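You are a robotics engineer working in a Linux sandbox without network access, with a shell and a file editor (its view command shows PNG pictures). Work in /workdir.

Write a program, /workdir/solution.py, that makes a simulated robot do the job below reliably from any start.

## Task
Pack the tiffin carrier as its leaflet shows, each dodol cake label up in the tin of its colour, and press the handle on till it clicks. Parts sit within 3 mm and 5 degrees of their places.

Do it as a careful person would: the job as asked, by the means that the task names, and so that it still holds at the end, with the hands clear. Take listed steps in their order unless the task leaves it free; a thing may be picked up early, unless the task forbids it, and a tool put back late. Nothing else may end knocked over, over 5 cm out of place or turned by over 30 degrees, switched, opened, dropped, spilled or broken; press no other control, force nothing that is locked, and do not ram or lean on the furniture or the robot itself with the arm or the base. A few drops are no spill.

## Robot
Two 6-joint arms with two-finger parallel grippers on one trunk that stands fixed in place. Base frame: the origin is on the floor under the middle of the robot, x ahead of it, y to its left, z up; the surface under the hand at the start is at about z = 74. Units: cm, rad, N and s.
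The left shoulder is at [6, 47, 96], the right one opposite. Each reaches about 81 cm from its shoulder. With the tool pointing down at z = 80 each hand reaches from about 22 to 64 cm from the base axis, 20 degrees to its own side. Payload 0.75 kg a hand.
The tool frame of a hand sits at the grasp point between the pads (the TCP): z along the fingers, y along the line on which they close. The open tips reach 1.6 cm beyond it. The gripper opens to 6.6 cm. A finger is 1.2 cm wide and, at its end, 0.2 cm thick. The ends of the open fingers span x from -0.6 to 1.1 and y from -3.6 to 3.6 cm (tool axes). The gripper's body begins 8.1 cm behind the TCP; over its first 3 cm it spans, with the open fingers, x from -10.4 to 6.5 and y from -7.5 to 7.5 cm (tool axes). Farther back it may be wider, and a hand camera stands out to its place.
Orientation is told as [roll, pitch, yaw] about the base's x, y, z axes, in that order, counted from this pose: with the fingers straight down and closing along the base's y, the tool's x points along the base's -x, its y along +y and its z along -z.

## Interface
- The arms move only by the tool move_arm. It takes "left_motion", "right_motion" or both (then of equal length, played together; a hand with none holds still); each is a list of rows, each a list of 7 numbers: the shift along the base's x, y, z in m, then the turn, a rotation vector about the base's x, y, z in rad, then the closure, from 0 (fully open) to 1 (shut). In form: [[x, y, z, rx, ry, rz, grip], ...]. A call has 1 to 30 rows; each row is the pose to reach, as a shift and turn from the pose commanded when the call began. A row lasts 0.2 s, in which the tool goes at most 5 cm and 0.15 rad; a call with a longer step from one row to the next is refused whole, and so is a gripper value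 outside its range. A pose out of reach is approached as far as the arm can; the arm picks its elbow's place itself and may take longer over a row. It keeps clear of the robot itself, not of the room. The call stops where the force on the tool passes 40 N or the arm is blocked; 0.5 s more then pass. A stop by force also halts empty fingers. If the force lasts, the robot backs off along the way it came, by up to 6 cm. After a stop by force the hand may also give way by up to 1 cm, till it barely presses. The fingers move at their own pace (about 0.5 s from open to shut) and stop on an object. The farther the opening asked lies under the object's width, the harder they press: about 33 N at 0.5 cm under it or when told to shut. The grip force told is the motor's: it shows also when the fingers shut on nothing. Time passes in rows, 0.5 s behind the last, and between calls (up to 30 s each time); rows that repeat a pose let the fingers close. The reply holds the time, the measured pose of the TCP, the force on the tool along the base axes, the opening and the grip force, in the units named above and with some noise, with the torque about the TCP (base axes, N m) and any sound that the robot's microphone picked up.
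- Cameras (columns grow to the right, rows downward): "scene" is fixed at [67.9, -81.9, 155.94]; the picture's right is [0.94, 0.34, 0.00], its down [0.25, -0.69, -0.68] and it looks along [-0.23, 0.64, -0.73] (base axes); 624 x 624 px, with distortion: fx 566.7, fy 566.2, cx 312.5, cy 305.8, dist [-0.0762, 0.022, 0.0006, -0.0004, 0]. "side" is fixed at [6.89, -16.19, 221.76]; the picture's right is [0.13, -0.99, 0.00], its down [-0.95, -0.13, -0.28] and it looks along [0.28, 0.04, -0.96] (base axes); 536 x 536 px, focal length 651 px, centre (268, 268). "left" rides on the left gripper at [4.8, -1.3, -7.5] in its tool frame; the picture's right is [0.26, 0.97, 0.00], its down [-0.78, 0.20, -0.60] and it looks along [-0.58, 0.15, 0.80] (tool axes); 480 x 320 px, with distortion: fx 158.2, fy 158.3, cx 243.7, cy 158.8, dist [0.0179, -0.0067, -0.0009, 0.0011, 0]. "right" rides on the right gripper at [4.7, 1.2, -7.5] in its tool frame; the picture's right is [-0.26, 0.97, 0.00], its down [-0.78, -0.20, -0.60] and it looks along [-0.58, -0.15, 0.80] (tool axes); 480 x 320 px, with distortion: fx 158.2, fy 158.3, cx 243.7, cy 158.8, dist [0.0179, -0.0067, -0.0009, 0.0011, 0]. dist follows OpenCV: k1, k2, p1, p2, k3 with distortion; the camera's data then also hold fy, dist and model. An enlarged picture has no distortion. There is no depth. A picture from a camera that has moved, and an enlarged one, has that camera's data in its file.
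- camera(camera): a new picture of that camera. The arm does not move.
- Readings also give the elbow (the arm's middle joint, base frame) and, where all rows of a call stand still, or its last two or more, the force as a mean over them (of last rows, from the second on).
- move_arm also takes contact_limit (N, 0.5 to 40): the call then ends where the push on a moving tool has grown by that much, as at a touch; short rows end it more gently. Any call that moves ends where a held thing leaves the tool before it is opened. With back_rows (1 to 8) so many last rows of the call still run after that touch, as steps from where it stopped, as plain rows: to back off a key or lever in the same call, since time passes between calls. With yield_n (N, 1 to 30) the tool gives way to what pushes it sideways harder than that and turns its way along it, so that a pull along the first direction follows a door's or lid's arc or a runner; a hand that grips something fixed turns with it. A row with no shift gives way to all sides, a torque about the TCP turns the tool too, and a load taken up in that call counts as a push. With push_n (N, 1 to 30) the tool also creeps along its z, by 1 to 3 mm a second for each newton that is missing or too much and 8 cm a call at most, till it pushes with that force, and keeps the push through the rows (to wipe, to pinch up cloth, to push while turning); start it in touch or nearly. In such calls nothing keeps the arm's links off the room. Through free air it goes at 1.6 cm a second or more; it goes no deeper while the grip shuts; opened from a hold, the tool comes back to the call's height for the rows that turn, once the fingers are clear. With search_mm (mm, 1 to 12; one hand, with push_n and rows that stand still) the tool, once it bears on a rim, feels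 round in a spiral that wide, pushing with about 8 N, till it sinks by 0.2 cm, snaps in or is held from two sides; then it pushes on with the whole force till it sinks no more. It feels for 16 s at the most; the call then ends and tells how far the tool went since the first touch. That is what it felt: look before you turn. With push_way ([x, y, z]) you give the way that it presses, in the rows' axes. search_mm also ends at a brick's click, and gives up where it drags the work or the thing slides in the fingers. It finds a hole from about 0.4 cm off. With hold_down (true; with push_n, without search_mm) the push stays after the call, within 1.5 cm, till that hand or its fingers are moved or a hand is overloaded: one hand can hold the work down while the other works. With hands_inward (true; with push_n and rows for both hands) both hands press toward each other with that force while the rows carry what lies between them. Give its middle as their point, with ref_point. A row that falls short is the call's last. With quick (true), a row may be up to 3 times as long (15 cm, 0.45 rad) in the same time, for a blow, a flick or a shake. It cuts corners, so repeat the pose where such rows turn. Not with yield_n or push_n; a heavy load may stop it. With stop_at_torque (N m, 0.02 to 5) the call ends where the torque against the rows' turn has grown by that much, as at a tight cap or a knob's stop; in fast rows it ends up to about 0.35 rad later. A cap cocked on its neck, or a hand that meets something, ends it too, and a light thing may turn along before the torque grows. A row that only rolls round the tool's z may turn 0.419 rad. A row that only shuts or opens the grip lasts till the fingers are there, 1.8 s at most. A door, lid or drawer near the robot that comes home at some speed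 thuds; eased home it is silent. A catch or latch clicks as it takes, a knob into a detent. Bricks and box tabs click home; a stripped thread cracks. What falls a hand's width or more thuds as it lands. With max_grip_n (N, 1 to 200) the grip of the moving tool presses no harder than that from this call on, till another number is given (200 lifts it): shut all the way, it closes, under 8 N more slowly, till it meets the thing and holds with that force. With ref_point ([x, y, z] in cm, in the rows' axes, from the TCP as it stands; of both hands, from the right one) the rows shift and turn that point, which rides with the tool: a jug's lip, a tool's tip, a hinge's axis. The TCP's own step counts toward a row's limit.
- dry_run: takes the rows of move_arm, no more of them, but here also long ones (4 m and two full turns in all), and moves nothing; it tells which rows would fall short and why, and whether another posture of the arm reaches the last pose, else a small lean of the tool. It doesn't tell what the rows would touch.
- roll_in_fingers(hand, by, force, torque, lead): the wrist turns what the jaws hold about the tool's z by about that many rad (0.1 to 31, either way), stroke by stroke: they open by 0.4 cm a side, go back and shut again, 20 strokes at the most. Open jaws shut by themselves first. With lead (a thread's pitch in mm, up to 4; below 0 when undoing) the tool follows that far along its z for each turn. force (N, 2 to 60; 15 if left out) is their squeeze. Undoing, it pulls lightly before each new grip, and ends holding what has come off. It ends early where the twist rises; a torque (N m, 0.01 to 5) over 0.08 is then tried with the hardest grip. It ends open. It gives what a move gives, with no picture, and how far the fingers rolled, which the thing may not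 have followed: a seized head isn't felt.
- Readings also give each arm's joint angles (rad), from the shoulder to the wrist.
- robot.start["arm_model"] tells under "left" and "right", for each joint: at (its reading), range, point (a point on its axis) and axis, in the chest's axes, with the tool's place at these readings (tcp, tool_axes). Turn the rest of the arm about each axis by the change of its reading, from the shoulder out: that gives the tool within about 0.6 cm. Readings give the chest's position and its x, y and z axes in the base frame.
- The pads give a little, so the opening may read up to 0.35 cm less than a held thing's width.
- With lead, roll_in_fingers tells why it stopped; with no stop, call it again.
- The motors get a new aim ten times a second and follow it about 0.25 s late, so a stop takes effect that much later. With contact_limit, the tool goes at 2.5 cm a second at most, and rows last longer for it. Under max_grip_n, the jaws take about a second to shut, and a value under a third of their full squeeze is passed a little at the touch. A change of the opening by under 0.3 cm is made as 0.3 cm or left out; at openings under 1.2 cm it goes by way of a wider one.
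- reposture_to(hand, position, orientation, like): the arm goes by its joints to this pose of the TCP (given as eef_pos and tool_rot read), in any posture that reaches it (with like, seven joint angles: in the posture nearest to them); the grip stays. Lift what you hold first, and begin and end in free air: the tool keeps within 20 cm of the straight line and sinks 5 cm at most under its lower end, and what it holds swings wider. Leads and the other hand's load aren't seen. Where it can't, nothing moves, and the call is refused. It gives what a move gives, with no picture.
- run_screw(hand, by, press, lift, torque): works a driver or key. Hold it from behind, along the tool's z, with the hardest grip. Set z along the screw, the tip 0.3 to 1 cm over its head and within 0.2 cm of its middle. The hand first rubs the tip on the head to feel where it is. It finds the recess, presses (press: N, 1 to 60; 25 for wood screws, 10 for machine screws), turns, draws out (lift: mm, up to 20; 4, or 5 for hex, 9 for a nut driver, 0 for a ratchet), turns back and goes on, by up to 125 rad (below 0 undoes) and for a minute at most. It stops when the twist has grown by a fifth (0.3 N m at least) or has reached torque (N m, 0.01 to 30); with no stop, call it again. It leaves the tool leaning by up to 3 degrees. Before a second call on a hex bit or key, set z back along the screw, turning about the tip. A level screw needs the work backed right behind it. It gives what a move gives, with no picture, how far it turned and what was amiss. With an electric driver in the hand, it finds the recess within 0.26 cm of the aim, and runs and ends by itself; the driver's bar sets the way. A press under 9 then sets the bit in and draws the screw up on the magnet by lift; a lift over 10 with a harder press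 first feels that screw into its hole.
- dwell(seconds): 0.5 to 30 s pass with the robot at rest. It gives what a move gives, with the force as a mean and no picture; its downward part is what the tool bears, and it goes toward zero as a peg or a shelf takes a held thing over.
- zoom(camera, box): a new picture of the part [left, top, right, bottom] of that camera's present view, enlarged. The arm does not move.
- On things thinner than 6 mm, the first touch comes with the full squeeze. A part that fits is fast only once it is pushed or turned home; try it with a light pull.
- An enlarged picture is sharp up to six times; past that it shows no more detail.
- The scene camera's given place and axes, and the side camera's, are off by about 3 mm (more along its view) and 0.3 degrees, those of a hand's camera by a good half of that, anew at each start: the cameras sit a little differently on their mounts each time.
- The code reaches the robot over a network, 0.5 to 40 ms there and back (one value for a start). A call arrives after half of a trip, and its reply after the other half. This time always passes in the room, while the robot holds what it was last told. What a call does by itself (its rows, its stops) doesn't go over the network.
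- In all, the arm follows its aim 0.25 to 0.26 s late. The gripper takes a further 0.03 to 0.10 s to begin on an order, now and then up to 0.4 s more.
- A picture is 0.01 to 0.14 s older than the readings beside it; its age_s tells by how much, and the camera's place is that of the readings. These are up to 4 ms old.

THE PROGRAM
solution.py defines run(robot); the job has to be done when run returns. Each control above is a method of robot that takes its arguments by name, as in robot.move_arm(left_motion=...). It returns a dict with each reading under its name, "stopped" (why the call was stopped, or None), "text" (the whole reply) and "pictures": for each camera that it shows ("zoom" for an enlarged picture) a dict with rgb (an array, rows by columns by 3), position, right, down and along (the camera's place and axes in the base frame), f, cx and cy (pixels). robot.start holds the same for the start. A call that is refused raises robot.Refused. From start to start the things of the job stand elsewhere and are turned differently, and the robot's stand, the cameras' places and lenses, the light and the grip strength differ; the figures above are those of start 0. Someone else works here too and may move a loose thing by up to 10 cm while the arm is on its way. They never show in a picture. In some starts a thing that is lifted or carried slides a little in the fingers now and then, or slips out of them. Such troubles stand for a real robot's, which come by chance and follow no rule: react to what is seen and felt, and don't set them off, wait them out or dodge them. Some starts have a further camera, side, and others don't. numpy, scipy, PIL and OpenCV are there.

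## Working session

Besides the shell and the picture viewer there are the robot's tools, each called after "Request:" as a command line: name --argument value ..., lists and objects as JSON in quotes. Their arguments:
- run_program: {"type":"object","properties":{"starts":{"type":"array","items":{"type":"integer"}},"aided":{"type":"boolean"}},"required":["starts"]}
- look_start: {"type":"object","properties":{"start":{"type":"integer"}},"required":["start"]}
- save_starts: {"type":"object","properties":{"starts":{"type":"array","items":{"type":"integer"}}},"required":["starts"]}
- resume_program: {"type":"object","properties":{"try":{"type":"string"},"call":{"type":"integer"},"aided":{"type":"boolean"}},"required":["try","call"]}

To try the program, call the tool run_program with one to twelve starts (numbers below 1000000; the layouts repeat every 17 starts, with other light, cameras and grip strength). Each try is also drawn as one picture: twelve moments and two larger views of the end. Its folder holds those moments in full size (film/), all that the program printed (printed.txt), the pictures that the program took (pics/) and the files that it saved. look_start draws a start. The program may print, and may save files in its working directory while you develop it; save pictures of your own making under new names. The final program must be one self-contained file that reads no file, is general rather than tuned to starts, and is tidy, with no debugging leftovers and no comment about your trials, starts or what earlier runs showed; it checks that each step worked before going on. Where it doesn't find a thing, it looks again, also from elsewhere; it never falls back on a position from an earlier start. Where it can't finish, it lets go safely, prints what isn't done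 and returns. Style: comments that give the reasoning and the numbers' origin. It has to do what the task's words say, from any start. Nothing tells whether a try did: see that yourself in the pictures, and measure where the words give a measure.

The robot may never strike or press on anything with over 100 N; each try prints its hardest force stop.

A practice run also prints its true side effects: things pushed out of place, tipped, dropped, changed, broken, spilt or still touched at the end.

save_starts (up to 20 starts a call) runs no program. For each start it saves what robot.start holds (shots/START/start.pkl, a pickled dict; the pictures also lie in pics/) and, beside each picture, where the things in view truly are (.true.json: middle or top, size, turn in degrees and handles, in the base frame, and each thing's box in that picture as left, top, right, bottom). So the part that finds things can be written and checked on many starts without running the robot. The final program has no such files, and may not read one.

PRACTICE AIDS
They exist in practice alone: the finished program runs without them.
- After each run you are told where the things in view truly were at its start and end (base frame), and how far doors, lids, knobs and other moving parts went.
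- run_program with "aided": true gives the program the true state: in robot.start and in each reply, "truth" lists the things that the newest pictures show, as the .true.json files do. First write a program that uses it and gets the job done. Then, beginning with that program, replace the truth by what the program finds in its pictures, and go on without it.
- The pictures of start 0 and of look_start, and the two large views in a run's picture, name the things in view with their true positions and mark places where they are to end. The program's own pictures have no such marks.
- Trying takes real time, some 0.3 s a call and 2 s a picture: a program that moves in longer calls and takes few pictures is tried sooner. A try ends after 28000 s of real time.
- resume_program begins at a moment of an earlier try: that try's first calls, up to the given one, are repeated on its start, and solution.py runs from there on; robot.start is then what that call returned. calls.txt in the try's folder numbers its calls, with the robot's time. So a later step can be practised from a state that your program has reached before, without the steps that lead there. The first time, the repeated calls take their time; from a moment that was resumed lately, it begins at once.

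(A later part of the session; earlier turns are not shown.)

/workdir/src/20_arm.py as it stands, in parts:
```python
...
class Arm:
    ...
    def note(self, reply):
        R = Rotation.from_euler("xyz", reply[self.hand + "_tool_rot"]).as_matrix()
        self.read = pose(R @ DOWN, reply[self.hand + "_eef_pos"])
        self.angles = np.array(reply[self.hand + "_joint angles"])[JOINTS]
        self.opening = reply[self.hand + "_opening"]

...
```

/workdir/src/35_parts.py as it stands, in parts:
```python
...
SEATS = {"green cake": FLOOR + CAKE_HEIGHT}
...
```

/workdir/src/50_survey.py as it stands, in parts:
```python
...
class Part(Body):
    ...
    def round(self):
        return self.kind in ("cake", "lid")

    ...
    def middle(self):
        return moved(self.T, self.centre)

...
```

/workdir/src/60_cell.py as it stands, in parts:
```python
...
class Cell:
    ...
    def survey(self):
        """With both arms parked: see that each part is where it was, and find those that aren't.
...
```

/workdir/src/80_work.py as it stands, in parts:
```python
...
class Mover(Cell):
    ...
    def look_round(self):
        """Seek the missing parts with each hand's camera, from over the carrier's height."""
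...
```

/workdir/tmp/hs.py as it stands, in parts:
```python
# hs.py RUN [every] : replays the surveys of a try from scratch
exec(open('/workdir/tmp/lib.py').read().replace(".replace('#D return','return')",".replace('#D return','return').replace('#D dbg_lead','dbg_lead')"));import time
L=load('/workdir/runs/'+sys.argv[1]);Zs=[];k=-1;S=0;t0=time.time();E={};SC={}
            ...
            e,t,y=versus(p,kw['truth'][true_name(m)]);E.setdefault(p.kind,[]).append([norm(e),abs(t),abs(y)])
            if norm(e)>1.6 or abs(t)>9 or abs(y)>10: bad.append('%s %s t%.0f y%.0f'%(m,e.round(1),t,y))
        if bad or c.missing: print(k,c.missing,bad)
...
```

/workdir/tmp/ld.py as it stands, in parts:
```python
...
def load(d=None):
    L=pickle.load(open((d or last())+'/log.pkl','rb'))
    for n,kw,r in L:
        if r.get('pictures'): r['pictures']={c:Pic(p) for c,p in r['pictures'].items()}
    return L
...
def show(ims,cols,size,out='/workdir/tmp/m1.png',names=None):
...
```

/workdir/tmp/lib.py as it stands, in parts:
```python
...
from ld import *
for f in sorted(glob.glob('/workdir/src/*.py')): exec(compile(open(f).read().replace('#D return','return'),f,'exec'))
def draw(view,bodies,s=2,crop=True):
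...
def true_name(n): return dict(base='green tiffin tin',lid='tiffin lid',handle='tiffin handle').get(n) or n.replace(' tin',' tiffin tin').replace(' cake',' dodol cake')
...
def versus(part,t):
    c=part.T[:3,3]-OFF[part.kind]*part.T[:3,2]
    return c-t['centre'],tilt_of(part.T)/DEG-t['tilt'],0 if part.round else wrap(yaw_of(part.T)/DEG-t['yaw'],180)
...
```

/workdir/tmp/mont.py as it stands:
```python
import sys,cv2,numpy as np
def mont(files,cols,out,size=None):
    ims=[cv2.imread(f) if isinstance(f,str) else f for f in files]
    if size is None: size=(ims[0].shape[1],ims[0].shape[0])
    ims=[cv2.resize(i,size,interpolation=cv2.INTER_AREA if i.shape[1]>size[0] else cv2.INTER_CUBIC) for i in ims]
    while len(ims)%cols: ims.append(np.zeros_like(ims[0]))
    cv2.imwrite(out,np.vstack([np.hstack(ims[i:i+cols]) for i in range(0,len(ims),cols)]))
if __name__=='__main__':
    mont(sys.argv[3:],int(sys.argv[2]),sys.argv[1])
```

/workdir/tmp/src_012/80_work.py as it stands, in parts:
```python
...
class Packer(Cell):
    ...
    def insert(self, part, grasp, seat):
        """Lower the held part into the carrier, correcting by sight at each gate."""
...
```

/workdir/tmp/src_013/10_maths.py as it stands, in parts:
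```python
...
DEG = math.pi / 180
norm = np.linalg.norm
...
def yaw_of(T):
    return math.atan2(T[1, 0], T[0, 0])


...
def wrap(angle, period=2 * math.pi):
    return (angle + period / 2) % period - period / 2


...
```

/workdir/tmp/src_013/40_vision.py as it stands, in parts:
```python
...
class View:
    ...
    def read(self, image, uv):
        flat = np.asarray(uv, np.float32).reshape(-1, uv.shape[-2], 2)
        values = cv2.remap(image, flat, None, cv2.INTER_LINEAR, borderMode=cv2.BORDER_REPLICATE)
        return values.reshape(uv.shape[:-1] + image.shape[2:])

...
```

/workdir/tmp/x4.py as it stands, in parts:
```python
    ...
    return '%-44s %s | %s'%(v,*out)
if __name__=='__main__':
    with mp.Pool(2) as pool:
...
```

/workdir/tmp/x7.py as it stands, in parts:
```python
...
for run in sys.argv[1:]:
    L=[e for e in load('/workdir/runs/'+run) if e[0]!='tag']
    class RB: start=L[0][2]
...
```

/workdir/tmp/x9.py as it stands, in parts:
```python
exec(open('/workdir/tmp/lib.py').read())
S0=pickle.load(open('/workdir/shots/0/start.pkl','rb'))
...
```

```bash
cd /workdir; cat src/80_work.py src/85_pack.py
```

```text
# ----------------------------------------------------------------------------
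# Moving parts about the table
# ----------------------------------------------------------------------------

LIFT = 3.5  # a part is lifted and lowered straight over this height


class Mover(Cell):
    def __init__(self, robot):
        super().__init__(robot)
        self.taken = None  # the grasp of the latest pick, and where the part lay

    def obstacles(self, arm):
        return np.vstack([arm.other.points] + [part.points for part in self.parts.values() if part is not arm.load])

    def room(self, arm, T, points):
        """The least room round the hand, its load and the forearm at T."""
        outline, gap = moved(T, arm.shape.hull.vertices), arm_gap(arm, arm.shape, T, points)
        if arm.load:
            hull = arm.load.shape.hull
            outline = np.vstack([outline, moved(T @ arm.hold, hull.vertices)])
            gap = min(gap, hull.distance(moved(inverse(T @ arm.hold), points)).min())
        if self.area is not None:  # what lies beyond is unknown rather than in the way
            gap = min(gap, max(3 - self.beyond(outline).max(), 1.5))
        return min(gap, outline[:, 2].min() - TABLE - BOARD[2] + 1, platform_gap(outline))

    def travel(self, arm, goal):
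        """Go to goal by the shortest of some routes that keeps 3.5 cm off everything, or comes nearest to that.

        A route rises and draws in toward the shoulder, swings round it, and goes out and down again.
        """
        def via(T, height, radius, aside):
            T = shifted(T, Z * max(height - T[2, 3], 0) + aside)
            inward = unit((arm.shoulder - T[:3, 3]) * [1, 1, 0])
            T = shifted(T, inward * max(arm.distance(T[:3, 3]) - radius, 0))
            return shifted(T, inward * 1.2 * max(arm.stretch(T) - STRETCH, 0))

        def route(height, radius, aside=np.zeros(6)):
            a, b = via(start, height, radius, aside[:3]), via(goal, height, radius, aside[3:])
            path = arm.line(a) + arm.sweep(b, start=a) + arm.line(goal, start=b)
            rooms = np.array([self.room(arm, T, points) for T in path])
            unreached = sum(not arm.reaches(T, STRETCH + 1.5, 0.02) for T in path)
            blocked = rooms.min() < min(ends, 1.0) - 0.5
            return blocked, ((3.5 - rooms).clip(0) ** 2).sum() + 3 * unreached + 0.05 * len(path), rooms.min(), path

        start, points = arm.tool, self.obstacles(arm)
        ends = min(self.room(arm, T, points) for T in (start, goal))
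        unsure = self.missing or any(part.lost for part in self.parts.values())  # then over the straps' height
        ways = list(itertools.product((98, 104) if unsure else (0, 85, 91, 98, 104), (99, 48, 38)))
        best = min((route(*way) for way in ways), key=lambda found: found[:2])
        if best[2] < min(ends, 2.5) - 0.3:  # tight, so detours to all sides are tried as well
            detours = (route(*way, 5 * draw) for way, draw in zip(itertools.cycle(ways), DRAWS[1:76]))
            best = min(best, *detours, key=lambda found: found[:2])
        #D dbg(f"  travel {arm.hand} n={len(best[3])} least={best[2]:.1f} ends={ends:.1f} top={max(T[2,3] for T in best[3]):.0f} to {goal[:3,3].round(1)}")
        if best[0]:
            raise Trouble(f"the {arm.hand} arm has no clear way")
        arm.follow(best[3])
        arm.recall(goal)

    def park(self, *arms):
        """The hands go back beside the trunk, where they hide least from the fixed cameras."""
        for arm in arms or self.arms:
            goal = pose(turn(Z * -0.9 * arm.side) @ DOWN, [11, 20 * arm.side, 104])
            if norm((arm.read - goal)[:3, 3]) > 3:
                self.travel(arm, goal)
            if arm.closure and not arm.load:
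                arm.grip(FULL_OPENING)

    def look_round(self):
        """Seek the missing parts with each hand's camera, from over the carrier's height."""
        for arm in self.arms:
            if self.missing:
                self.travel(arm, pose(turn(Z * -0.3 * arm.side) @ DOWN, [35, 22 * arm.side, 102]))
                if self.parts:  # the largest part in view tells where the camera truly is
                    known = self.parts.get("base") or min(self.parts.values(), key=lambda part: arm.distance(part.middle))
                    view = self.hand_view(arm, known.points, 4)
                    score, T = find(self.screened(view, known.points), known, 4.5)
                    if score > SEEN:
                        arm.learn(known.T @ inverse(T) @ view.T)
                middles = corners((36, 60), arm.side * np.array([-4, 20, 44]), [TABLE])
                self.search([(self.hand_view(arm, middle[None], 18, SURE), middle, 14) for middle in middles])
                self.park()
        if self.parts:
            self.mark_area()
        #D dbg_parts(self, "look round")

    def sight(self, arm, part, reach, spin):
        """Look at a lying part from over it; that tells where the tool truly is."""
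        view = self.screened(self.hand_view(arm, part.points, reach), part.points)
        score, T = find(view, part, reach + 0.5, 0.08, spin)
        #D dbg(f"  sight {part.name} {score:.2f} d={fmt(difference(part.T,T))}")
        if score < SEEN + 0.05 or norm((T - part.T)[:3, 3]) > reach + 1:
            self.misses.append((part.kind, part.middle))
            part.lost = True
            raise Trouble(f"the {arm.hand} hand's camera does not show the {part.name} where it was")
        turned = spin_between(part.T, T) * part.keyed
        if abs(turned) > 6 * DEG:  # more than the tool is ever off
            part.T = spun(part.T, turned)
        view.T = part.T @ inverse(T) @ view.T
        part.prior, part.doubt, part.sighted = part.T, part.doubts(0.6, 2 * DEG), True
        part.doubt[2:5] = (0.05, 0.3 * DEG, 0.3 * DEG) if part.level else (0.3, 3 * DEG, 3 * DEG)
        adjust([view], [part], 0.15, 4)
        arm.learn(view.T)
        #D dbg(f"     err={fmt(arm.error)} {vs(part)}")
        if abs(turned) > 15 * DEG:
            raise Trouble(f"the {part.name} is turned otherwise than the survey showed")

    def shut_on(self, arm, part, grasp):
        """The last 2.2 cm along the fingers, which are then shut."""
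        arm.settle(backed(part.T @ grasp.approach, 2.2), 0.15, 3)
        arm.go(part.T @ grasp.approach, 1.0)
        #D dbg(f"  at grasp d={fmt(difference(part.T@grasp.approach,arm.tool))}")
        arm.grip(0, part.sizes.force)
        #D dbg(f"  opening {arm.opening} force {self.robot.log[-1][2][arm.hand+'_finger_force']}")
        if not grasp.width[0] < arm.opening < grasp.width[1]:
            raise Trouble(f"the fingers shut to {arm.opening} cm, so not on the {part.name}")

    def grasp(self, arm, part, grasp):
        """Come in along the fingers, looking twice, and shut them on the part."""
        self.travel(arm, backed(part.T @ grasp.approach, grasp.hover))
        arm.grip(FULL_OPENING)
        for distance, reach, spin in ((grasp.hover, 3.0, math.pi / 2), (4.0, 1.0, 0)):
            arm.settle(backed(part.T @ grasp.approach, distance), 0.3, 2)
            self.sight(arm, part, reach, spin)
        arm.grip(part.sizes.opening)
        self.shut_on(arm, part, grasp)

    def pick(self, arm, part, grasp):
        self.grasp(arm, part, grasp)
        self.taken = grasp, part.T
        arm.load, arm.hold, part.level = part, inverse(grasp.held), False
        arm.go(shifted(arm.tool, LIFT * Z), 1.0)
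        if not self.check_hold(arm):
            raise Trouble(f"the {part.name} does not show in the fingers")

    def check_hold(self, arm):
        """See by the hand's own camera how the part lies in the fingers; False if it doesn't show there."""
        part, view = arm.load, self.hand_view(arm, arm.load.points, 1.5)
        score, T = find(view, part, 1.5, 0.1)
        if score < SEEN + 0.15:  # it may have swung in the fingers
            score, T = max((score, T), seek(view, part, part.doubts(0.4, 0.25), 2.5, 200), key=lambda fit: fit[0])
        #D dbg(f"  hold {part.name} {score:.2f} d={fmt(difference(part.T,T))} {vs(part)}")
        if score > SEEN:
            part.T, arm.hold = T, inverse(view.T) @ T
        return score > SEEN

    def tool_for(self, arm, grasp, goal):
        """The tool's pose that brings its load to goal.

        A cake that hangs a little askew is left so, and so is any part if levelling it takes the
        arm out of reach. Its lowest edge then comes to goal's foot, and it settles when it is let go.
        """
        tool, part = goal @ inverse(arm.hold), arm.load
        if part.kind != "cake" and arm.reaches(tool, STRETCH + 0.5, 0.05):
            return tool
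        R = (goal @ grasp.held)[:3, :3]
        off = moved(goal, part.footprint) - moved(arm.hold, part.footprint) @ R.T
        return pose(R, [*off.mean(0)[:2], off[:, 2].max()])

    def put(self, arm, grasp, goal):
        part = arm.load
        self.travel(arm, shifted(self.tool_for(arm, grasp, goal), LIFT * Z))
        self.check_hold(arm)
        tool = self.tool_for(arm, grasp, goal)
        arm.settle(shifted(tool, 1.5 * Z), 0.2, 3)
        # The tool's height is known to a few millimetres, and the arm gives 1 mm for each newton.
        arm.go(shifted(tool, Z * (0.1 if part.kind == "cake" else -0.25)), 0.5)
        #D dbg(f"  put d={fmt(difference(tool,arm.tool))}")
        arm.load, part.T = None, goal
        arm.grip(part.sizes.opening)
        arm.go(backed(arm.tool, 6), 1.5)


# ----------------------------------------------------------------------------
# Packing the carrier
# ----------------------------------------------------------------------------

STILL = doubts(0.03, 0.03, 0.001, 0.001)  # of a camera that has not moved since its last picture
# The pushes tried on the handle, up to just under the 40 N at which a call is stopped.
PUSHES = (12, 16, 20, 25, 30, 36)


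def standing(T):
    """The carrier's pose with any tipping taken out: a push on its straps rocks it on its foot."""
    return upright(moved(T, -TIN_HEIGHT * Z) + TIN_HEIGHT * Z, yaw_of(T))


def gates(part):
    """The heights over its seat at which a part is looked at, and how far off it may be there."""
    tips, top = STRAP_TOP - SEATS[part.name], entry_height(part)
    if part.kind == "cake":  # the fingers clear the tin's wall by 2 mm; nothing but the arm centres a cake
        rim = -FLOOR + 1
        above = np.linspace(top, rim, 1 + math.ceil((top - rim) / 6))[:-1]
        return [(h, 0.3) for h in above] + [(rim, 0.16), (1.2, 0.2), (0.1, 0.09)]
    if part.kind == "lid":  # its skirt has 1.6 mm of play in the rim
        return [(top, 0.3), (2.2, 0.16), (SKIRT + 0.3, 0.1)]
    if part.kind == "handle":
        return [(top, 0.25), (tips + 0.4, 0.11)]
    # The wall clears the straps by 6 mm, and a lug's funnel takes in a tip that is 2.5 mm off.
    tips -= LUG_BOTTOM
    threaded = np.linspace(tips - 1.4, 1.0, 1 + math.ceil((tips - 2.4) / 3.5))
    return [(top, 0.25), (tips + 1.6, 0.2), (tips + 0.4, 0.12)] + [(h, 0.3) for h in threaded]


def threaded(part, height):
    """Whether, at this height over its seat, a tin's lugs are on the straps."""
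    return part.kind == "tin" and SEATS[part.name] + height + LUG_BOTTOM < STRAP_TOP


def misfit(part, goal):
    """How far part lies beside goal and over it, and by what angle it is tilted. A cake is judged by its foot."""
    keys = np.outer([0] if part.round else [-STRAP, STRAP], X) - Z * CAKE_HEIGHT * (part.kind == "cake")
    off, tilt = moved(part.T, keys) - moved(goal, keys), tilt_of(inverse(goal) @ part.T)
    dip = CAKE_RADIUS * math.sin(tilt) * (part.kind == "cake")
    return norm(off[:, :2], axis=1).max(), off[:, 2].mean() - dip, tilt


def offness(part, goal):
    """One measure of a held part's misfit, in cm; its height and tilt matter less than its place."""
    beside, over, tilt = misfit(part, goal)
    return max(beside, abs(over) / 2.5, 3 * tilt * (part.kind != "cake"))


def seated(part, goal, tries):
    """The task allows 3 mm and 5 degrees. The pictures tell a cake's place in its tin to 0.5 mm, and the tin
    has 1 mm of play; each try that has failed makes do with more. Other parts centre themselves if they lie flat."""
    beside, over, tilt = misfit(part, goal)
    if part.kind == "cake":
        return beside < 0.16 + 0.02 * tries and over < 0.4
    return beside < 0.35 and abs(over) < 0.35 and tilt < 3.5 * DEG


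class Packer(Mover):
    def __init__(self, robot):
        super().__init__(robot)
        self.site = None
        self.entered = False  # the part that is due may be in the carrier
        self.faults = []  # what had to be left amiss

    @property
    def due(self):
        return list(SEATS)[len(self.packed)]

    def place(self, seat, height=0):
        """Height over seat, which is told in the carrier's axes."""
        return shifted(standing(self.carrier.T) @ seat, Z * height)

    def observer_pose(self, part, tool):
        """Where the left hand's camera sees both straps side by side, from 20 to 30 cm off,
        and much of part while the right tool takes it to the pose tool."""
        left, right, axis = self.left, self.right, self.carrier.T[:3, 3]
        way, hold = way_in(part, tool), inverse(right.tool if right.load else tool) @ part.T
        held = moved(hold, part.shape.cloud[::3])
        towards = bearing(left.shoulder - axis)
        towards += wrap(yaw_of(self.carrier.T) + math.pi / 2 - towards, math.pi)
        sight, poses, costs = unit([-0.33, 0.1, 0.94]), [], []  # it looks past the fingers that way
        for distance, height, aside in itertools.product((23, 26, 29, 33, 38), (107, 103),
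                                                         (0, -15, 15, -30, 30, -50, 50)):
            eye = axis * [1, 1, 0] + distance * heading(towards + aside * DEG) + height * Z
            hidden = np.mean([right.shape.hides(held, moved(inverse(T), eye), 0.3) for T in way[1:]])
            look = unit(axis + 11 * Z - eye)
            for roll in np.arange(0, 360, 20) * DEG:
                R = turn(look * roll) @ swing(sight, look)
                poses.append(pose(R, eye - R @ left.mount[:3, 3]))
                costs.append(0.06 * distance - 0.02 * height + abs(aside) / 100 + 1.5 * hidden)
        points = np.vstack([self.obstacles(left)] + [moved(T, right.shape.hedge) for T in way[:2]])
        for k, in by_cost(left.effort(np.array(poses)) + costs, len(poses)):
            if left.reaches(poses[k]) and self.room(left, poses[k], points) > 2.9:
                return poses[k]
        raise Trouble("the left hand's camera cannot get a view of the carrier")

    def guesses(self, far, near, part, steady):
        """Poses of the right tool and the part, pieced together from what each view shows by itself."""
        reach = 1.0 if steady else 2.0
        hold = inverse(near.T) @ find(near, part, reach)[1]
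        aside = find(far, part, reach)[1][:3, 3]
        # The tool placed by the part as the left hand sees it, or by the carrier as the right one does.
< truncated lines 280-306 >
....6, 4 * DEG)
        if part.kind == "cake":  # it hangs within about 2 degrees of level, which is closer than its edges tell
            part.prior, part.doubt = upright(part.T[:3, 3], yaw_of(part.T)), part.doubts(0.6, 1.5 * DEG)
        free = far, near, carrier, part

        def fitted(poses):
            for item, T in zip(free, poses):
                item.T = T
            adjust([far, near], [carrier, part], 0.25)
            return [match(view, body) for view in (far, near) for body in (carrier, part)], [k.T for k in free]

        # Edges are only caught from 2 mm off, so fresh starts are tried beside what was expected.
        starts = [[item.T for item in free]]
        if first:
            far.T = carrier.T @ inverse(seen) @ far.T
        else:
            carrier.T = seen
        starts += [[far.T, tool, carrier.T, T] for tool, T in self.guesses(far, near, part, steady)]
        fits = [fitted(poses) for poses in starts]
        scores, poses = max(fits, key=lambda fit: sum(fit[0]) + 0.02 * (fit is fits[0]))
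        #D dbg_watch(free, poses, scores, fits)
        for body, score in ((carrier, max(scores[0], scores[2]) + 0.05), (part, max(scores[1], scores[3]))):
            if score < SEEN:
                carrier.T, part.T = starts[0][2:]
                raise Trouble(f"the hands' cameras lost sight of the {body.name}")
        for item, T in zip(free, poses):
            item.T = T
        left.learn(far.T)
        right.learn(near.T)
        right.hold, carrier.sighted = inverse(near.T) @ part.T, True
        return far, near

    def come_over(self, part, tool, height):
        """Bring the right tool to height over its pose at part's seat, and the left one to where it can watch."""
        self.travel(self.right, shifted(tool, Z * height))
        self.entered = True
        self.travel(self.left, self.observer_pose(part, tool))
        return self.watch(part, first=True)

    def withdraw(self):
        """Take the right tool, with what it may hold, straight out from between the straps."""
        arm = self.right
        low = np.vstack([moved(arm.tool, arm.shape.hull.vertices), *([arm.load.points] if arm.load else [])])
        rise = self.carrier.T[2, 3] + STRAP_TOP + 2 - low[:, 2].min()
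        if arm.tool[2, 2] > -0.7 and not arm.load:  # a level tool is drawn back instead
            arm.go(backed(arm.tool, 5), 1.5)
        elif rise > 0.5:
            arm.go(shifted(arm.tool, rise * Z), 1.5)

    def back_off(self, arm):
        """After trouble: open fingers that carry nothing, and get clear of the table or the carrier."""
        if not arm.load:
            if arm.closure == 1:  # inside a tin there is room for little more than a cake's width
                arm.grip(arm.opening + 0.5 if arm.opening > 5 else min(arm.opening + 2.5, 4.5))
            if arm.closure or arm.tool[2, 3] < TABLE + 10:
                arm.go(backed(arm.tool, 3), 1.5)
        if arm is self.right and self.entered:
            self.withdraw()

    def put_back(self, arm):
        if arm.load:
            self.entered = False
            self.park(arm.other)
            self.put(arm, *self.taken)

    def check_grasp(self, grasp):
        """A part that has shifted much in the fingers leaves them no room in the carrier. Each failure
        so far widens the limits by a third, lest a part that always hangs askew is never tried."""
        part, hold = self.right.load, self.right.hold
        slid = norm(moved(inverse(hold), PAD * Z) - moved(grasp.held, PAD * Z))
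        swung = tilt_of(grasp.held @ hold) if part.round else norm(rotvec((grasp.held @ hold)[:3, :3]))
        most = (0.7, 9 * DEG) if part.kind == "cake" else (1.3, 15 * DEG)
        slack = 1 + sum(name == part.name for name, _, _ in self.failures) / 3
        #D dbg(f"  grasp slid {slid:.2f} swung {swung/DEG:.0f}")
        if slid > most[0] * slack or swung > most[1] * slack:
            raise Trouble(f"the {part.name} has shifted in the fingers")

    def steer(self, part, grasp, goal, tolerance):
        """Correct by the readings till the held part is well within tolerance of goal."""
        arm = self.right
        for k in range(8):
            tool, over = self.tool_for(arm, grasp, goal), misfit(part, goal)[1]
            if k and abs(over) < 0.15:  # if it rests on something, each correction would press it harder
                tool[2, 3] = arm.tool[2, 3]
            arm.go(tool, 1.0)
            if offness(part, goal) < 0.7 * tolerance:
                break

    def lower(self, part, grasp, seat, stops):
        """Lower the held part to seat, correcting by sight at each of stops; let go and look."""
        arm, k, tries = self.right, 0, 0
        for _ in range(len(stops) + 20):
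            height, tolerance = stops[k]
            if threaded(part, height):  # against the straps, corrections would only wind the arm up
                arm.go(self.tool_for(arm, grasp, self.place(seat, height)), 1.0)
            else:
                self.steer(part, grasp, self.place(seat, height), tolerance)
            self.watch(part)
            _, over, tilt = misfit(part, self.place(seat, height))
            #D dbg(f"  gate {k} h={height:.1f} {_:.2f} {over:.2f} t{tilt/DEG:.1f} c{tilt_of(self.carrier.T)/DEG:.1f}")
            if threaded(part, height) and (over > 0.7 or tilt > 7 * DEG):  # caught on a strap
                k, tries = max(k - 1, 0), 0
            elif offness(part, self.place(seat, height)) < tolerance * (1 + tries / 4):
                k, tries = k + 1, 0
            else:
                tries += 1
            if k == len(stops):
                break
        else:
            raise Trouble(f"the {part.name} does not line up with the carrier")
        if part.kind != "cake":  # a further move would put a cake 1 mm off again; it is let go where it is
            arm.go(self.tool_for(arm, grasp, self.place(seat, 0 if part.kind == "handle" else -0.2)), 0.4)
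        #D dbg(f"  down {np.round(misfit(part,self.place(seat)),2)} {true_misfit(part)}")
        arm.load, part.T = None, self.place(seat)
        arm.grip(arm.opening + 0.55 if part.kind == "cake" else part.sizes.opening)
        arm.go(backed(arm.tool, 2), 0.7)
        self.withdraw()
        self.watch(part)
        #D dbg(f"  released {np.round(misfit(part,self.place(seat)),2)} {true_misfit(part)}")

    def reseat(self, part, grasp, seat, aim):
        """Take a part that lies badly in the carrier once more, and lower it anew to aim."""
        arm = self.right
        if part.round:  # its turn is unknown, and the tool's must be the one that passes the straps
            part.T = spun(part.T, spin_between(part.T, self.place(seat)))
        arm.grip(2 * CAKE_RADIUS + 0.7 if part.kind == "cake" else part.sizes.opening)
        arm.settle(backed(self.place(seat) @ grasp.held, 4.5), 0.2)
        self.watch(part)
        #D dbg(f"NOTE reseat {np.round(misfit(part,self.place(seat)),2)} {true_misfit(part)}")
        beside, over, _ = misfit(part, self.place(seat))
        # Round a cake that lies farther off there is no room for the fingers.
        if not seated(part, self.place(seat), -1) and (part.kind != "cake" or beside < 0.7):
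            self.shut_on(arm, part, grasp)
            arm.load, arm.hold = part, inverse(grasp.held)
            stops = gates(part)
            above = [k for k, (height, _) in enumerate(stops) if height > over + 0.5 * (part.kind != "cake") - 0.2]
            arm.go(shifted(arm.tool, 0.5 * Z), 0.5)
            self.watch(part)
            self.lower(part, grasp, aim, stops[max(above, default=0):])
        self.withdraw()

    def press(self, handle, seat):
        """Take the perched handle from above and push, harder each time, till it clicks."""
        arm, handle.level = self.right, True
        handle.T = self.place(seat, misfit(handle, self.place(seat))[1])
        options = [grasp_at(GRIP_HEIGHT * Z, tool_axes(roll), (1.4, 2.1), 0) for roll in (0, 180)]
        self.grasp(arm, handle, min(options, key=lambda option: arm.effort(handle.T @ option.held)))
        for force in PUSHES:
            if not arm.clicks:
                arm.follow([arm.tool], 10, push_n=force)
                #D dbg(f"  press {force} {arm.clicks} z={arm.read[2,3]:.2f} o={arm.opening} {true_misfit(handle)}")
        arm.follow([arm.tool], 10, push_n=2)  # opened under load, the tool would jump down
        arm.grip(handle.sizes.opening)
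        arm.go(backed(arm.tool, 7), 1.5)
        handle.T = self.place(seat)
        self.watch(handle)
        if not arm.clicks:
            raise Trouble("the handle has not clicked")

    def finish(self, part, grasp, seat):
        """See to it that a part which lies in the carrier is on its seat."""
        locked = part.kind == "handle" and self.right.clicks
        aim = seat
        for tries in range(5 if part.kind == "cake" else 3):
            if locked or seated(part, self.place(seat), tries):
                break
            if part.kind == "cake" and tries:  # it has missed twice, so part of the miss is likely to come again
                aim = shifted(aim, (seat - inverse(standing(self.carrier.T)) @ part.T)[:3, 3] * [0.5, 0.5, 0])
            self.reseat(part, grasp, seat, aim)
        if part.kind == "handle" and not self.right.clicks:
            self.press(part, seat)
        beside, over, tilt = misfit(part, self.place(seat))
        #D dbg(f"DONE {part.name} {np.round([beside,over,tilt/DEG],2)} {true_misfit(part)}")
        if max(beside, abs(over)) > 0.4 or tilt > 6 * DEG:  # the task's limits and what the pictures are unsure of
            self.faults.append(f"the {part.name} lies {10 * beside:.0f} mm beside and {10 * over:.0f} mm over"
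                               f" its place, tilted by {tilt / DEG:.0f} degrees")
        del self.parts[part.name]
        self.packed, self.entered = (*self.packed, part.name), False
        self.carrier.shape = carrier_shape(self.packed)
        print(f"Packed the {part.name}.")

    def pack(self, part, grasp, seat):
        arm, seat = self.right, inverse(standing(self.carrier.T)) @ seat
        self.pick(arm, part, grasp)
        self.check_grasp(grasp)
        self.come_over(part, self.tool_for(arm, grasp, self.place(seat)), entry_height(part))
        self.check_grasp(grasp)
        arm.clicks = 0
        self.lower(part, grasp, seat, gates(part))
        self.finish(part, grasp, seat)

    def look_inside(self):
        """The part that is due was let go, or slipped, over the carrier: if it is in there, go on from that."""
        part, planner = Part(self.due, np.eye(4)), Planner(self)
        grasp = min(grasps(part.kind, True), key=lambda grasp: planner.seat(part, grasp)[0])
        cost, part.T = planner.seat(part, grasp)
        seat, views = inverse(standing(self.carrier.T)) @ part.T, ()
        self.parts[part.name] = part
        if np.isfinite(cost):
            with contextlib.suppress(Trouble):
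                views = self.come_over(part, backed(part.T @ grasp.held, 7 * (part.kind == "handle")), entry_height(part))
        if not any(part.kind == "handle" or name_of(view, part) == part.name for view in views):
            self.entered, part.lost = False, True
            raise Trouble(f"the {part.name} does not show in the carrier")
        self.finish(part, grasp, seat)

    def choose_move(self):
        if self.site is None and not self.packed:
            self.site = Planner(self).choose_site()
        planner = Planner(self, self.site)
        move = planner.next_move() or planner.make_room()
        if not move:
            self.site = None
            raise Trouble(f"neither hand has a way to move the {self.due if planner.sited else 'base'}")
        return move

    def step(self, troubled):
        """Look at the table and do one move; after trouble, clear that up first."""
        if troubled:
            for arm in (self.right, self.left):
                self.back_off(arm)
                self.put_back(arm)
            if self.entered:
                self.look_inside()
                return
        self.park()
        self.survey()
        if self.missing:
            self.look_round()
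        if "base" in self.missing:
            raise Trouble("no camera shows the base")
        if self.due in self.missing:
            self.entered = bool(self.packed) or Planner(self, self.site).sited
            raise Trouble(f"no camera shows the {self.due} on the table")
        # A picture of the one part tells its tilt far better than the survey, and the grasp follows from that.
        part = self.parts[self.choose_move().name]
        self.track(part, (self.fixed_view(camera, part.points, 2.5) for camera in self.cameras))
        move = self.choose_move()
        part = self.parts[move.name]
        #D dbg(f"MOVE {move.name} {move.arm.hand} final={move.final} lean={math.acos(-(part.T@move.grasp.approach)[2,2])/DEG:.0f} level={part.level} {part.T[:3,3].round(1)} -> {move.goal[:3,3].round(1)} {vs(part)}")
        attempt = part.name, move.arm, part.T @ move.grasp.approach
        try:
            if move.final:
                self.pack(part, move.grasp, move.goal)
            else:
                self.pick(move.arm, part, move.grasp)
                self.put(move.arm, move.grasp, move.goal)
        except Trouble:
            self.failures.append(attempt)
            raise

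    def leave(self, troubled):
        """Put down whatever is still held, and take the hands away."""
        for arm in (self.right, self.left) if troubled else ():
            with contextlib.suppress(Trouble):
                self.back_off(arm)
                self.put_back(arm)
            if arm.load:  # with no way back, it is lowered where it is till it touches something
                with contextlib.suppress(Trouble):
                    arm.go(shifted(arm.tool, Z * (TABLE - arm.load.points[:, 2].min())), 1.0, contact_limit=6)
                arm.load = None
                with contextlib.suppress(Trouble):
                    self.back_off(arm)
        try:
            self.park()
        except Trouble as trouble:
            self.faults.append(f"the hands are not parked, as {trouble}")


def run(robot):
    packer, troubled, idle = Packer(robot), False, 0
    # Bringing the base to its site may take several moves and setbacks; twenty without a part packed lead nowhere.
    while len(packer.packed) < len(SEATS) and idle < 20:
        before = packer.packed
        try:
            packer.step(troubled)
            troubled = False
        except Trouble as trouble:
            #D dbg(f"TROUBLE {trouble}"); idle += 3
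            print(f"Setback: {trouble}.")
            troubled = True
        idle = idle + 1 if packer.packed == before else 0
    packer.leave(troubled)
    for fault in packer.faults + [f"the {name} is not packed" for name in SEATS if name not in packer.packed]:
        print(f"Not done: {fault}.")
```

```bash
cd /workdir; cat src/20_arm.py; cat tmp/par.sh; python - <<'E'
import sys;sys.path.insert(0,'tmp')
from ld import *
L=load('runs/016_start5003')
for i,(n,kw,r) in enumerate(L): print(i,n,{k:v for k,v in kw.items() if 'motion' not in k} if n!='tag' else kw['name'], len(r.get('truth',[])))
print(L[0][2]['truth'][:3])
E
```

```text
# ----------------------------------------------------------------------------
# The arms
# ----------------------------------------------------------------------------

FULL_OPENING = 6.6
# Link lengths, from the joint points of robot.start["arm_model"].
UPPER_ARM, FOREARM, WRIST_TO_TCP = np.array([5.96, 0, 30.0]), 30.0, 20.0
FOREARM_RADIUS = 3.2
LINK_TO_TOOL = np.array([[0, 0, 1.0], [0, 1, 0], [-1, 0, 0]])
JOINTS = [0, 1, 3, 4, 5, 6]  # the third of the seven readings is a fixed joint
# Friction makes each joint trail its command. This is that lag, measured by stepping the
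# joints to and fro, less its scatter: a correction should fall short rather than overshoot.
JOINT_LAG = np.array([1.5, 11.5, 5.5, 2, 2, 0.5]) / 1000
JOINT_MARGIN = np.array([0.15, 0.07, 0.15, 0.3, 0.25, 0.35])  # to the joints' ends, for corrections
STRETCH = 58.5  # the arm is straight at 60.6 from shoulder to wrist; the rest is for corrections


class Arm:
    """One arm: its kinematics, and moves that make up for the joints' friction.

    The tool lies some degrees and millimetres from where the motors read it.
    That error is learnt from pictures, and all poses given here are true ones.
    Rows are always reckoned from the latest reading, so a stopped call leaves
    nothing out of step.
    """

    def __init__(self, robot, hand):
        self.robot, self.hand, self.other = robot, hand, None
        self.note(robot.start)
        model = robot.start["arm_model"][hand]
        self.shoulder = np.array(model["point"][1]) + robot.start["chest position"]
        self.limits = np.array(model["range"])[JOINTS]
        self.side = 1 if hand == "left" else -1
        self.mirror = np.array([-self.side, 1, 1, -self.side, 1, -self.side])
        self.mount = inverse(self.read) @ camera_pose(robot.start["pictures"][hand])
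        self.trailing = np.zeros(6)  # -1..1: on which side of its play each joint lies
        self.error, self.errors = np.zeros(6), []
        self.closure, self.clicks = 0.0, 0
        self.load, self.hold = None, np.eye(4)  # the part in the fingers, its pose in tool axes

    def note(self, reply):
        R = Rotation.from_euler("xyz", reply[self.hand + "_tool_rot"]).as_matrix()
        self.read = pose(R @ DOWN, reply[self.hand + "_eef_pos"])
        self.angles = np.array(reply[self.hand + "_joint angles"])[JOINTS]
        self.opening = reply[self.hand + "_opening"]

    def command(self, rows, **options):
        try:
            reply = self.robot.move_arm(**{self.hand + "_motion": rows}, **options)
        except self.robot.Refused as refusal:
            raise Trouble(f"a move of the {self.hand} arm was refused: {refusal}") from refusal
        for arm in (self, self.other):
            arm.note(reply)
        self.carry()
        self.clicks += any(sound in str(reply.get("heard")) for sound in ("click", "snap"))
        if self.load and "left the tool" in str(reply["stopped"]):
            self.load.T[2, 3], self.load.lost = TABLE + self.load.sizes.rest, True
            self.load = None
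        if reply["stopped"]:
            raise Trouble(f"the {self.hand} arm {reply['stopped']}")

    def carry(self):
        if self.load:
            self.load.T = self.tool @ self.hold

    @property
    def tool(self):
        return nudged(self.read, self.error)

    @property
    def shape(self):
        return gripper_shape(round(self.opening, 1), self.side)

    @property
    def points(self):
        """Points on the hand and the arm's links, for the other arm to keep clear of."""
        elbow, wrist, _ = self.links(self.angles)
        bones = np.vstack([np.linspace(self.shoulder, elbow, 8), np.linspace(elbow, wrist, 12)])
        return np.vstack([moved(self.tool, self.shape.hedge)]
                         + [bones + FOREARM_RADIUS * k * way for way in (X, Y, Z) for k in (-1, 1)])

    @property
    def body(self):
        """The arm as it may hide things from a fixed camera."""
        shape, block = Shape(), corners(*[(-FOREARM_RADIUS, FOREARM_RADIUS)] * 3)
        joints = self.shoulder, *self.links(self.angles)[:2]
        shape.solids = [Solid(np.vstack([block + a, block + b])) for a, b in zip(joints, joints[1:])]
        shape.solids += [Solid(moved(self.tool, solid.vertices)) for solid in self.shape.solids]
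        return Body(shape, np.eye(4))

    def learn(self, true):
        self.error = difference(self.read, true)
        self.errors.append((true, self.error))

    def recall(self, goal):
        """Take on the error last seen in the posture most like goal's; less, the less alike."""
        def apart(entry):
            return norm(entry[0][:3, 3] - goal[:3, 3]) + 30 * norm(entry[0][:3, 2] - goal[:3, 2])
        if self.errors:
            nearest = min(reversed(self.errors), key=lambda entry: apart(entry) // 5)
            self.error = nearest[1] * math.exp(-(apart(nearest) / 50) ** 2)
            self.carry()

    def links(self, q):
        """Elbow, wrist and tool pose at joint angles q."""
        q = q * self.mirror
        waist = turn(Z * q[0])
        fore = waist @ turn(Y * (q[1] + q[2] - math.pi / 2))
        hand = fore @ turn(X * q[3]) @ turn(Y * q[4]) @ turn(X * q[5])
        elbow = self.shoulder + waist @ turn(Y * q[1]) @ UPPER_ARM
        wrist = elbow + FOREARM * fore[:, 0]
        return elbow, wrist, pose(hand @ LINK_TO_TOOL, wrist + WRIST_TO_TCP * hand[:, 0])

    def stretch(self, T):
        """Distance from shoulder to wrist, for one pose or an array of them."""
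        return norm(T[..., :3, 3] - WRIST_TO_TCP * T[..., :3, 2] - self.shoulder, axis=-1)

    def distance(self, points):
        """How far points lie from the shoulder, seen from above."""
        return norm((points - self.shoulder)[..., :2], axis=-1)

    def effort(self, T):
        """How awkward an array of poses is, from the stretch and the roll; infinite out of reach."""
        out = unit((T[..., :3, 3] - self.shoulder) * [1, 1, 0])
        natural = unit(np.cross(np.cross(Z, out), T[..., :3, 2]))  # the tool's x in the middle of its roll
        roll = np.arccos(np.clip((natural * T[..., :3, 0]).sum(-1), -1, 1))
        stretch = self.stretch(T)
        return np.where(stretch < STRETCH, 0.04 * (stretch - 54).clip(0) + 0.02 * roll ** 2, np.inf)

    def solve(self, T, near=None):
        """Joint angles for a tool pose, elbow up; with near, the wrist posture next to it."""
        w = T[:3, 3] - WRIST_TO_TCP * T[:3, 2] - self.shoulder
        upper = norm(UPPER_ARM)
        d = np.clip(norm(w), 5, upper + FOREARM - 1e-3)
        waist, rise = math.atan2(w[1], w[0]), math.atan2(w[2], math.hypot(w[0], w[1]))
        shoulder = (math.atan2(UPPER_ARM[2], UPPER_ARM[0]) - rise
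                    - math.acos((upper ** 2 + d * d - FOREARM ** 2) / (2 * upper * d)))
        dip = math.acos((FOREARM ** 2 + d * d - upper ** 2) / (2 * FOREARM * d)) - rise
        W = (turn(Z * waist) @ turn(Y * dip)).T @ T[:3, :3] @ LINK_TO_TOOL.T
        q = self.mirror * [waist, shoulder, dip - shoulder + math.pi / 2,
                           math.atan2(W[1, 0], -W[2, 0]), math.acos(np.clip(W[0, 0], -1, 1)),
                           math.atan2(W[0, 1], W[0, 2])]
        if near is not None:
            flipped = q * [1, 1, 1, 1, -1, 1] + [0, 0, 0, math.pi, 0, math.pi]
            q = min((near + wrap(k - near) for k in (q, flipped)), key=lambda k: norm(k - near))
        return q

    def reaches(self, T, stretch=STRETCH, margin=JOINT_MARGIN):
        """Whether T can be held with room for corrections, the wrist bent well off straight."""
        if not 22 < self.stretch(T) < stretch:
            return False
        q = self.solve(T)
        return bool(np.all(q > self.limits[:, 0] + margin) and np.all(q < self.limits[:, 1] - margin)
                    and q[4] > 0.25 and abs(q[3]) < 2.0)

    def posture(self, T, near):
        """Joint angles for T or, at the edge of the reach, for a pose just inside it.

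        A row out of reach ends its call, and at a nearly straight elbow the joints' friction reads as 40 N.
        """
        inward = unit(self.shoulder - backed(T, WRIST_TO_TCP)[:3, 3])
        T = shifted(T, inward * max(self.stretch(T) - STRETCH - 0.7, 0))
        return self.solve(T, near).clip(self.limits[:, 0] + 0.04, self.limits[:, 1] - 0.04)

    def follow(self, path, rest=2, **options):
        """Go through the poses of path, one to a row, and stay for rest more rows."""
        path = [nudged(T, -self.error) for T in list(path) + [path[-1]] * rest]
        while path:
            q = self.solve(self.read, self.angles)
            origin, rows = self.links(q + JOINT_LAG * self.trailing)[2], [np.zeros(6)]
            # A call takes 30 rows of up to 5 cm and 0.15 rad; its rotation vectors must not wrap at half a turn.
            while path and len(rows) < 28 and norm(rows[-1][3:]) < 2.2:
                aim = path.pop(0)
                ahead = self.posture(aim, q)
                # A joint counts as having turned round once it is to go back by 2 mrad.
                self.trailing = np.clip(self.trailing + (ahead - q) / 0.001, -1, 1)
                q = ahead
                row = difference(origin, self.links(q + JOINT_LAG * self.trailing)[2])
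                count = math.ceil(max(norm((row - rows[-1])[:3]) / 4.9, norm((row - rows[-1])[3:]) / 0.145, 1))
                rows += list(np.linspace(rows[-1], row, count + 1)[1:])
            self.command([[*map(float, row[:3] / 100), *map(float, row[3:]), self.closure] for row in rows[1:31]],
                         **options)
            # The tool comes to rest up to 2 cm off its command; a push moves it by design.
            short = difference(self.read, aim)
            if not options and max(norm(short[:3]) / 4, norm(short[3:]) / 0.35) > 1:
                raise Trouble(f"the {self.hand} arm fell {norm(short[:3]):.0f} cm short")

    def line(self, goal, step=3.0, start=None):
        """Poses along the straight line to goal, step cm or 0.12 rad apart."""
        start = self.tool if start is None else start
        d = difference(start, goal)
        count = max(1, math.ceil(max(norm(d[:3]) / step, norm(d[3:]) / 0.12)))
        return [nudged(start, d * k / count) for k in range(1, count + 1)]

    def sweep(self, goal, step=3.0, start=None):
        """Poses on an arc round the shoulder to goal; the tool turns as the joints would."""
        start = self.tool if start is None else start
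        a, b = self.solve(start), self.solve(goal)
        ends = [T[:3, 3] - self.shoulder for T in (start, goal)]
        ends = [np.array([math.hypot(*p[:2]), bearing(p), p[2]]) for p in ends]
        radial, around, rise = ends[1] - ends[0]
        length = norm([radial, around * max(ends[0][0], ends[1][0]), rise])
        count = max(1, math.ceil(max(length / step, np.abs(b - a).max() / 0.11,
                                     norm(difference(start, goal)[3:]) / 0.11)))
        path = []
        for share in np.arange(1, count + 1) / count:
            radius, angle, z = ends[0] + share * (ends[1] - ends[0])
            path.append(pose(self.links(a + share * (b - a))[2][:3, :3],
                             self.shoulder + radius * heading(angle) + z * Z))
        return path

    def go(self, goal, step=3.0, **options):
        self.follow(self.line(goal, step), **options)

    def settle(self, goal, within, tries=4):
        """Go to goal and correct till the readings are within so many cm of it.

        Each try ends about 1 mm off, by chance, however small or slow its step.
        """
        for _ in range(tries):
            d = difference(self.tool, goal)
            if max(norm(d[:2]), abs(d[2]) / 2, 5 * norm(d[3:])) < within:
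                break
            self.go(goal, 1.5)

    def grip(self, opening, force=200):
        self.closure = float(np.clip(1 - opening / FULL_OPENING, 0, 1))
        self.command([[0, 0, 0, 0, 0, 0, self.closure]] * 3, max_grip_n=force)

#!/bin/bash
# par.sh script run... : two at a time
cd /workdir; export OMP_NUM_THREADS=1 OPENBLAS_NUM_THREADS=1; s=$1; shift
printf '%s\n' "$@" | xargs -P2 -I{} sh -c "python tmp/$s {} > tmp/o_{}.txt 2>&1"
for r in "$@"; do echo "== $r"; cat tmp/o_$r.txt | tr -s ' '; rm tmp/o_$r.txt; done
0 start {} 13
1 move_arm {} 13
2 move_arm {} 11
3 zoom {'camera': 'scene', 'box': [342, 269, 590, 517]} 11
4 zoom {'camera': 'scene', 'box': [245, 183, 463, 400]} 11
5 zoom {'camera': 'scene', 'box': [170, 115, 364, 309]} 11
6 zoom {'camera': 'side', 'box': [305, 43, 514, 253]} 11
7 zoom {'camera': 'side', 'box': [157, 90, 369, 302]} 11
8 zoom {'camera': 'side', 'box': [5, 138, 219, 353]} 11
9 move_arm {} 11
10 zoom {'camera': 'left', 'box': [0, 0, 480, 320]} 11
11 zoom {'camera': 'left', 'box': [0, 0, 265, 177]} 11
12 zoom {'camera': 'left', 'box': [98, 0, 367, 179]} 11
13 zoom {'camera': 'left', 'box': [207, 0, 480, 181]} 11
14 zoom {'camera': 'left', 'box': [65, 112, 250, 235]} 11
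15 zoom {'camera': 'left', 'box': [146, 108, 333, 232]} 11
16 zoom {'camera': 'left', 'box': [229, 104, 417, 229]} 11
17 move_arm {} 11
18 move_arm {} 12
19 zoom {'camera': 'right', 'box': [0, 0, 480, 320]} 12
20 zoom {'camera': 'right', 'box': [214, 0, 480, 176]} 12
21 zoom {'camera': 'right', 'box': [120, 0, 388, 178]} 12
22 zoom {'camera': 'right', 'box': [0, 0, 271, 180]} 12
23 zoom {'camera': 'right', 'box': [237, 112, 421, 235]} 12
24 zoom {'camera': 'right', 'box': [155, 109, 340, 233]} 12
25 zoom {'camera': 'right', 'box': [71, 105, 258, 230]} 12
26 move_arm {} 11
[{'name': 'green tiffin tin', 'centre': [45.5, -2.3, 83.9], 'size': [11.7, 9.9, 19.9], 'yaw': -103.0, 'tilt': 0, 'foot_top_z': [74.0, 93.9]}, {'name': 'green dodol cake', 'centre': [32.5, -51.9, 75.3], 'size': [5.6, 5.6, 2.6], 'yaw': 149.0, 'tilt': 0, 'foot_top_z': [74.0, 76.6]}, {'name': 'yellow tiffin tin', 'centre': [47.2, 37.1, 77.0], 'size': [12.5, 9.9, 4.5], 'yaw': 142.0, 'tilt': 0, 'foot_top_z': [74.8, 79.3]}]
```

```bash
cd /workdir; cat > tmp/sv.py <<'E'
# sv.py RUN : replays the survey (and look round) of a survey-only try; env MODE=both|scene|side
import os
exec(open('/workdir/tmp/lib.py').read().replace(".replace('#D return','return')",".replace('#D return','return').replace('#D dbg_lead','dbg_lead')"));import time
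MODE=os.environ.get('MODE','both')
L=load('/workdir/runs/'+sys.argv[1]);t0=time.time();SC={}
TR={}
for n,kw,r in L:
    for t in r.get('truth',[]): TR.setdefault(t['name'],t)
def ok(p):
    return [n for n in ('base',*SEATS) if n.endswith(p.kind) and norm(versus(p,TR[true_name(n)])[0][:2])<2.5]
def dbg_lead(p,s):
    o=ok(p)
    if o and p.name not in o: SC.setdefault('misnamed',[]).append((o[0],p.name,round(float(s),2)))
    if not o and p.name and s>.33: SC.setdefault('false',[]).append((p.name,p.middle[:2].round().tolist(),round(float(s),2)))
class RB:
    start=L[0][2]
    def zoom(s,camera,box):
        k=min([e for e in L if e[0]=='zoom' and e[1]['camera']==camera],key=lambda e:norm(np.subtract(e[1]['box'],box)))
        return k[2]
def report(c,w):
    bad=[]
    for m,p in c.parts.items():
        e,t,y=versus(p,TR[true_name(m)])
        if norm(e)>1.6 or abs(t)>7 or abs(y)>10: bad.append('%s %s t%.0f y%.0f'%(m,e.round(1),t,y))
    print(w,'boards',[(*b[:2,3].round().tolist(),round(wrap(yaw_of(b)/DEG,180))) for b in c.boards],'missing',c.missing,bad,SC,'%ds'%(time.time()-t0));SC.clear()
def parked(c):
    i=[k for k,e in enumerate(L) if e[0]=='zoom'][0]
    for a in c.arms: a.note(L[i-1][2])
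if __name__=='__main__':
    c=Mover(RB());parked(c)
    if MODE!='both': c.cameras=[MODE]
    c.survey();report(c,'survey')
    if c.missing and os.environ.get('LOOK'):
        def travel(arm,goal):
            i=[k for k,e in enumerate(L) if e[0]=='zoom' and e[1]['camera']==arm.hand][0]
            for a in c.arms: a.note(L[i-1][2])
        c.travel=travel;c.park=lambda *a:parked(c)
        c.look_round();report(c,'  look')
E
tmp/par.sh sv.py $(cd runs; ls -d 016*)
```

```text
== 016_start5003
survey boards [(42.0, -34.0, -9), (69.0, 28.0, -90)] missing [] [] {'false': [('red tin', [38.0, -40.0], 0.39)], 'misnamed': [('handle', None, 0.39), ('purple tin', None, 0.7)]} 14s
== 016_start5008
survey boards [(45.0, -27.0, 2), (45.0, 30.0, 3)] missing ['purple tin'] ['red tin [ -5.4 -25.3 -0.2] t6 y-85'] {'misnamed': [('purple tin', 'red tin', 0.74), ('purple tin', 'red tin', 0.7), ('handle', None, 0.48)], 'false': [('red tin', [47.0, -36.0], 0.44), ('handle', [27.0, 16.0], 0.4)]} 20s
== 016_start5012
survey boards [(48.0, -30.0, -1), (42.0, -55.0, 0)] missing [] ['red tin [ 2.3 1.7 -0.8] t0 y-1', 'lid [2. 0.4 0. ] t0 y0', 'red cake [1.7 0.3 0. ] t0 y0'] {'false': [('red tin', [44.0, 35.0], 0.71), ('red tin', [59.0, -38.0], 0.46), ('handle', [29.0, -36.0], 0.44), ('handle', [75.0, -20.0], 0.43)]} 25s
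== 016_start5015
survey boards [(73.0, 28.0, 0), (45.0, -34.0, -2)] missing ['purple tin'] ['yellow tin [-1.3 1. 0.1] t1 y-0', 'red tin [-1.4 1.2 0.1] t1 y0', 'lid [-1.6 2.1 0.2] t1 y0', 'red cake [-1.6 2.1 0.4] t-4 y0'] {'false': [('red tin', [41.0, -43.0], 0.4), ('lid', [44.0, -47.0], 0.81), ('red cake', [28.0, -34.0], 0.44)], 'misnamed': [('purple tin', None, 0.71)]} 25s
== 016_start5019
survey boards [(48.0, 34.0, 0), (48.0, -26.0, -6)] missing [] [] {'false': [('red tin', [48.0, -37.0], 0.42)]} 19s
== 016_start5020
survey boards [(41.0, 27.0, 0), (41.0, -33.0, -10)] missing [] [] {} 20s
== 016_start5021
survey boards [(42.0, 37.0, -9), (71.0, -30.0, 84)] missing [] ['red cake [ 0.8 0.2 -0.5] t-12 y0'] {} 25s
== 016_start5026
survey boards [(42.0, -34.0, 6), (55.0, -6.0, -89)] missing ['lid'] ['purple tin [ 0.3 2.3 -0.8] t0 y0', 'yellow tin [ 0.1 2.5 -0.8] t0 y1', 'red tin [ 28.3 -67.4 0.3] t7 y-13'] {'false': [('red tin', [57.0, -39.0], 0.45), ('handle', [69.0, -16.0], 0.49)]} 19s
== 016_start5029
survey boards [(47.0, 32.0, 1), (52.0, -31.0, -1)] missing [] [] {'false': [('yellow tin', [59.0, -33.0], 0.42)]} 20s
== 016_start5030
survey boards [(44.0, -38.0, 1), (42.0, 27.0, -90)] missing ['purple tin', 'lid'] ['yellow tin [-27. -73.3 0.8] t0 y-84'] {'false': [('yellow tin', [40.0, -47.0], 0.45), ('handle', [48.0, -1.0], 0.39), ('handle', [32.0, 34.0], 0.36)], 'misnamed': [('purple tin', 'red tin', 0.71), ('purple tin', None, 0.67)]} 28s
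== 016_start5032
survey boards [(46.0, -35.0, -2), (44.0, 23.0, -1)] missing [] [] {'false': [('yellow tin', [43.0, -45.0], 0.4)], 'misnamed': [('handle', None, 0.36)]} 25s
== 016_start5033
survey boards [(69.0, 33.0, 0), (41.0, -32.0, 0)] missing ['purple tin'] [] {'false': [('yellow tin', [48.0, -33.0], 0.41), ('lid', [70.0, 13.0], 0.37)], 'misnamed': [('purple tin', 'red tin', 0.76), ('purple tin', 'red tin', 0.73)]} 30s
```

```bash
cd /workdir; cat > tmp/v1.py <<'E'
from ld import *
ims=[];names=[]
for s in sys.argv[1:]:
    L=load('/workdir/runs/016_start'+s)
    Zs=[e for e in L if e[0]=='zoom']
    for k in (0,1,2): ims.append(Zs[k][2]['pictures']['zoom']['rgb']);names.append(s)
    ims.append(Zs[4][2]['pictures']['zoom']['rgb']);names.append(s)
show(ims,4,(380,380),names=names)
E
cd tmp; python v1.py 5003 5012 5015 5026
```

```text
(no output)
```

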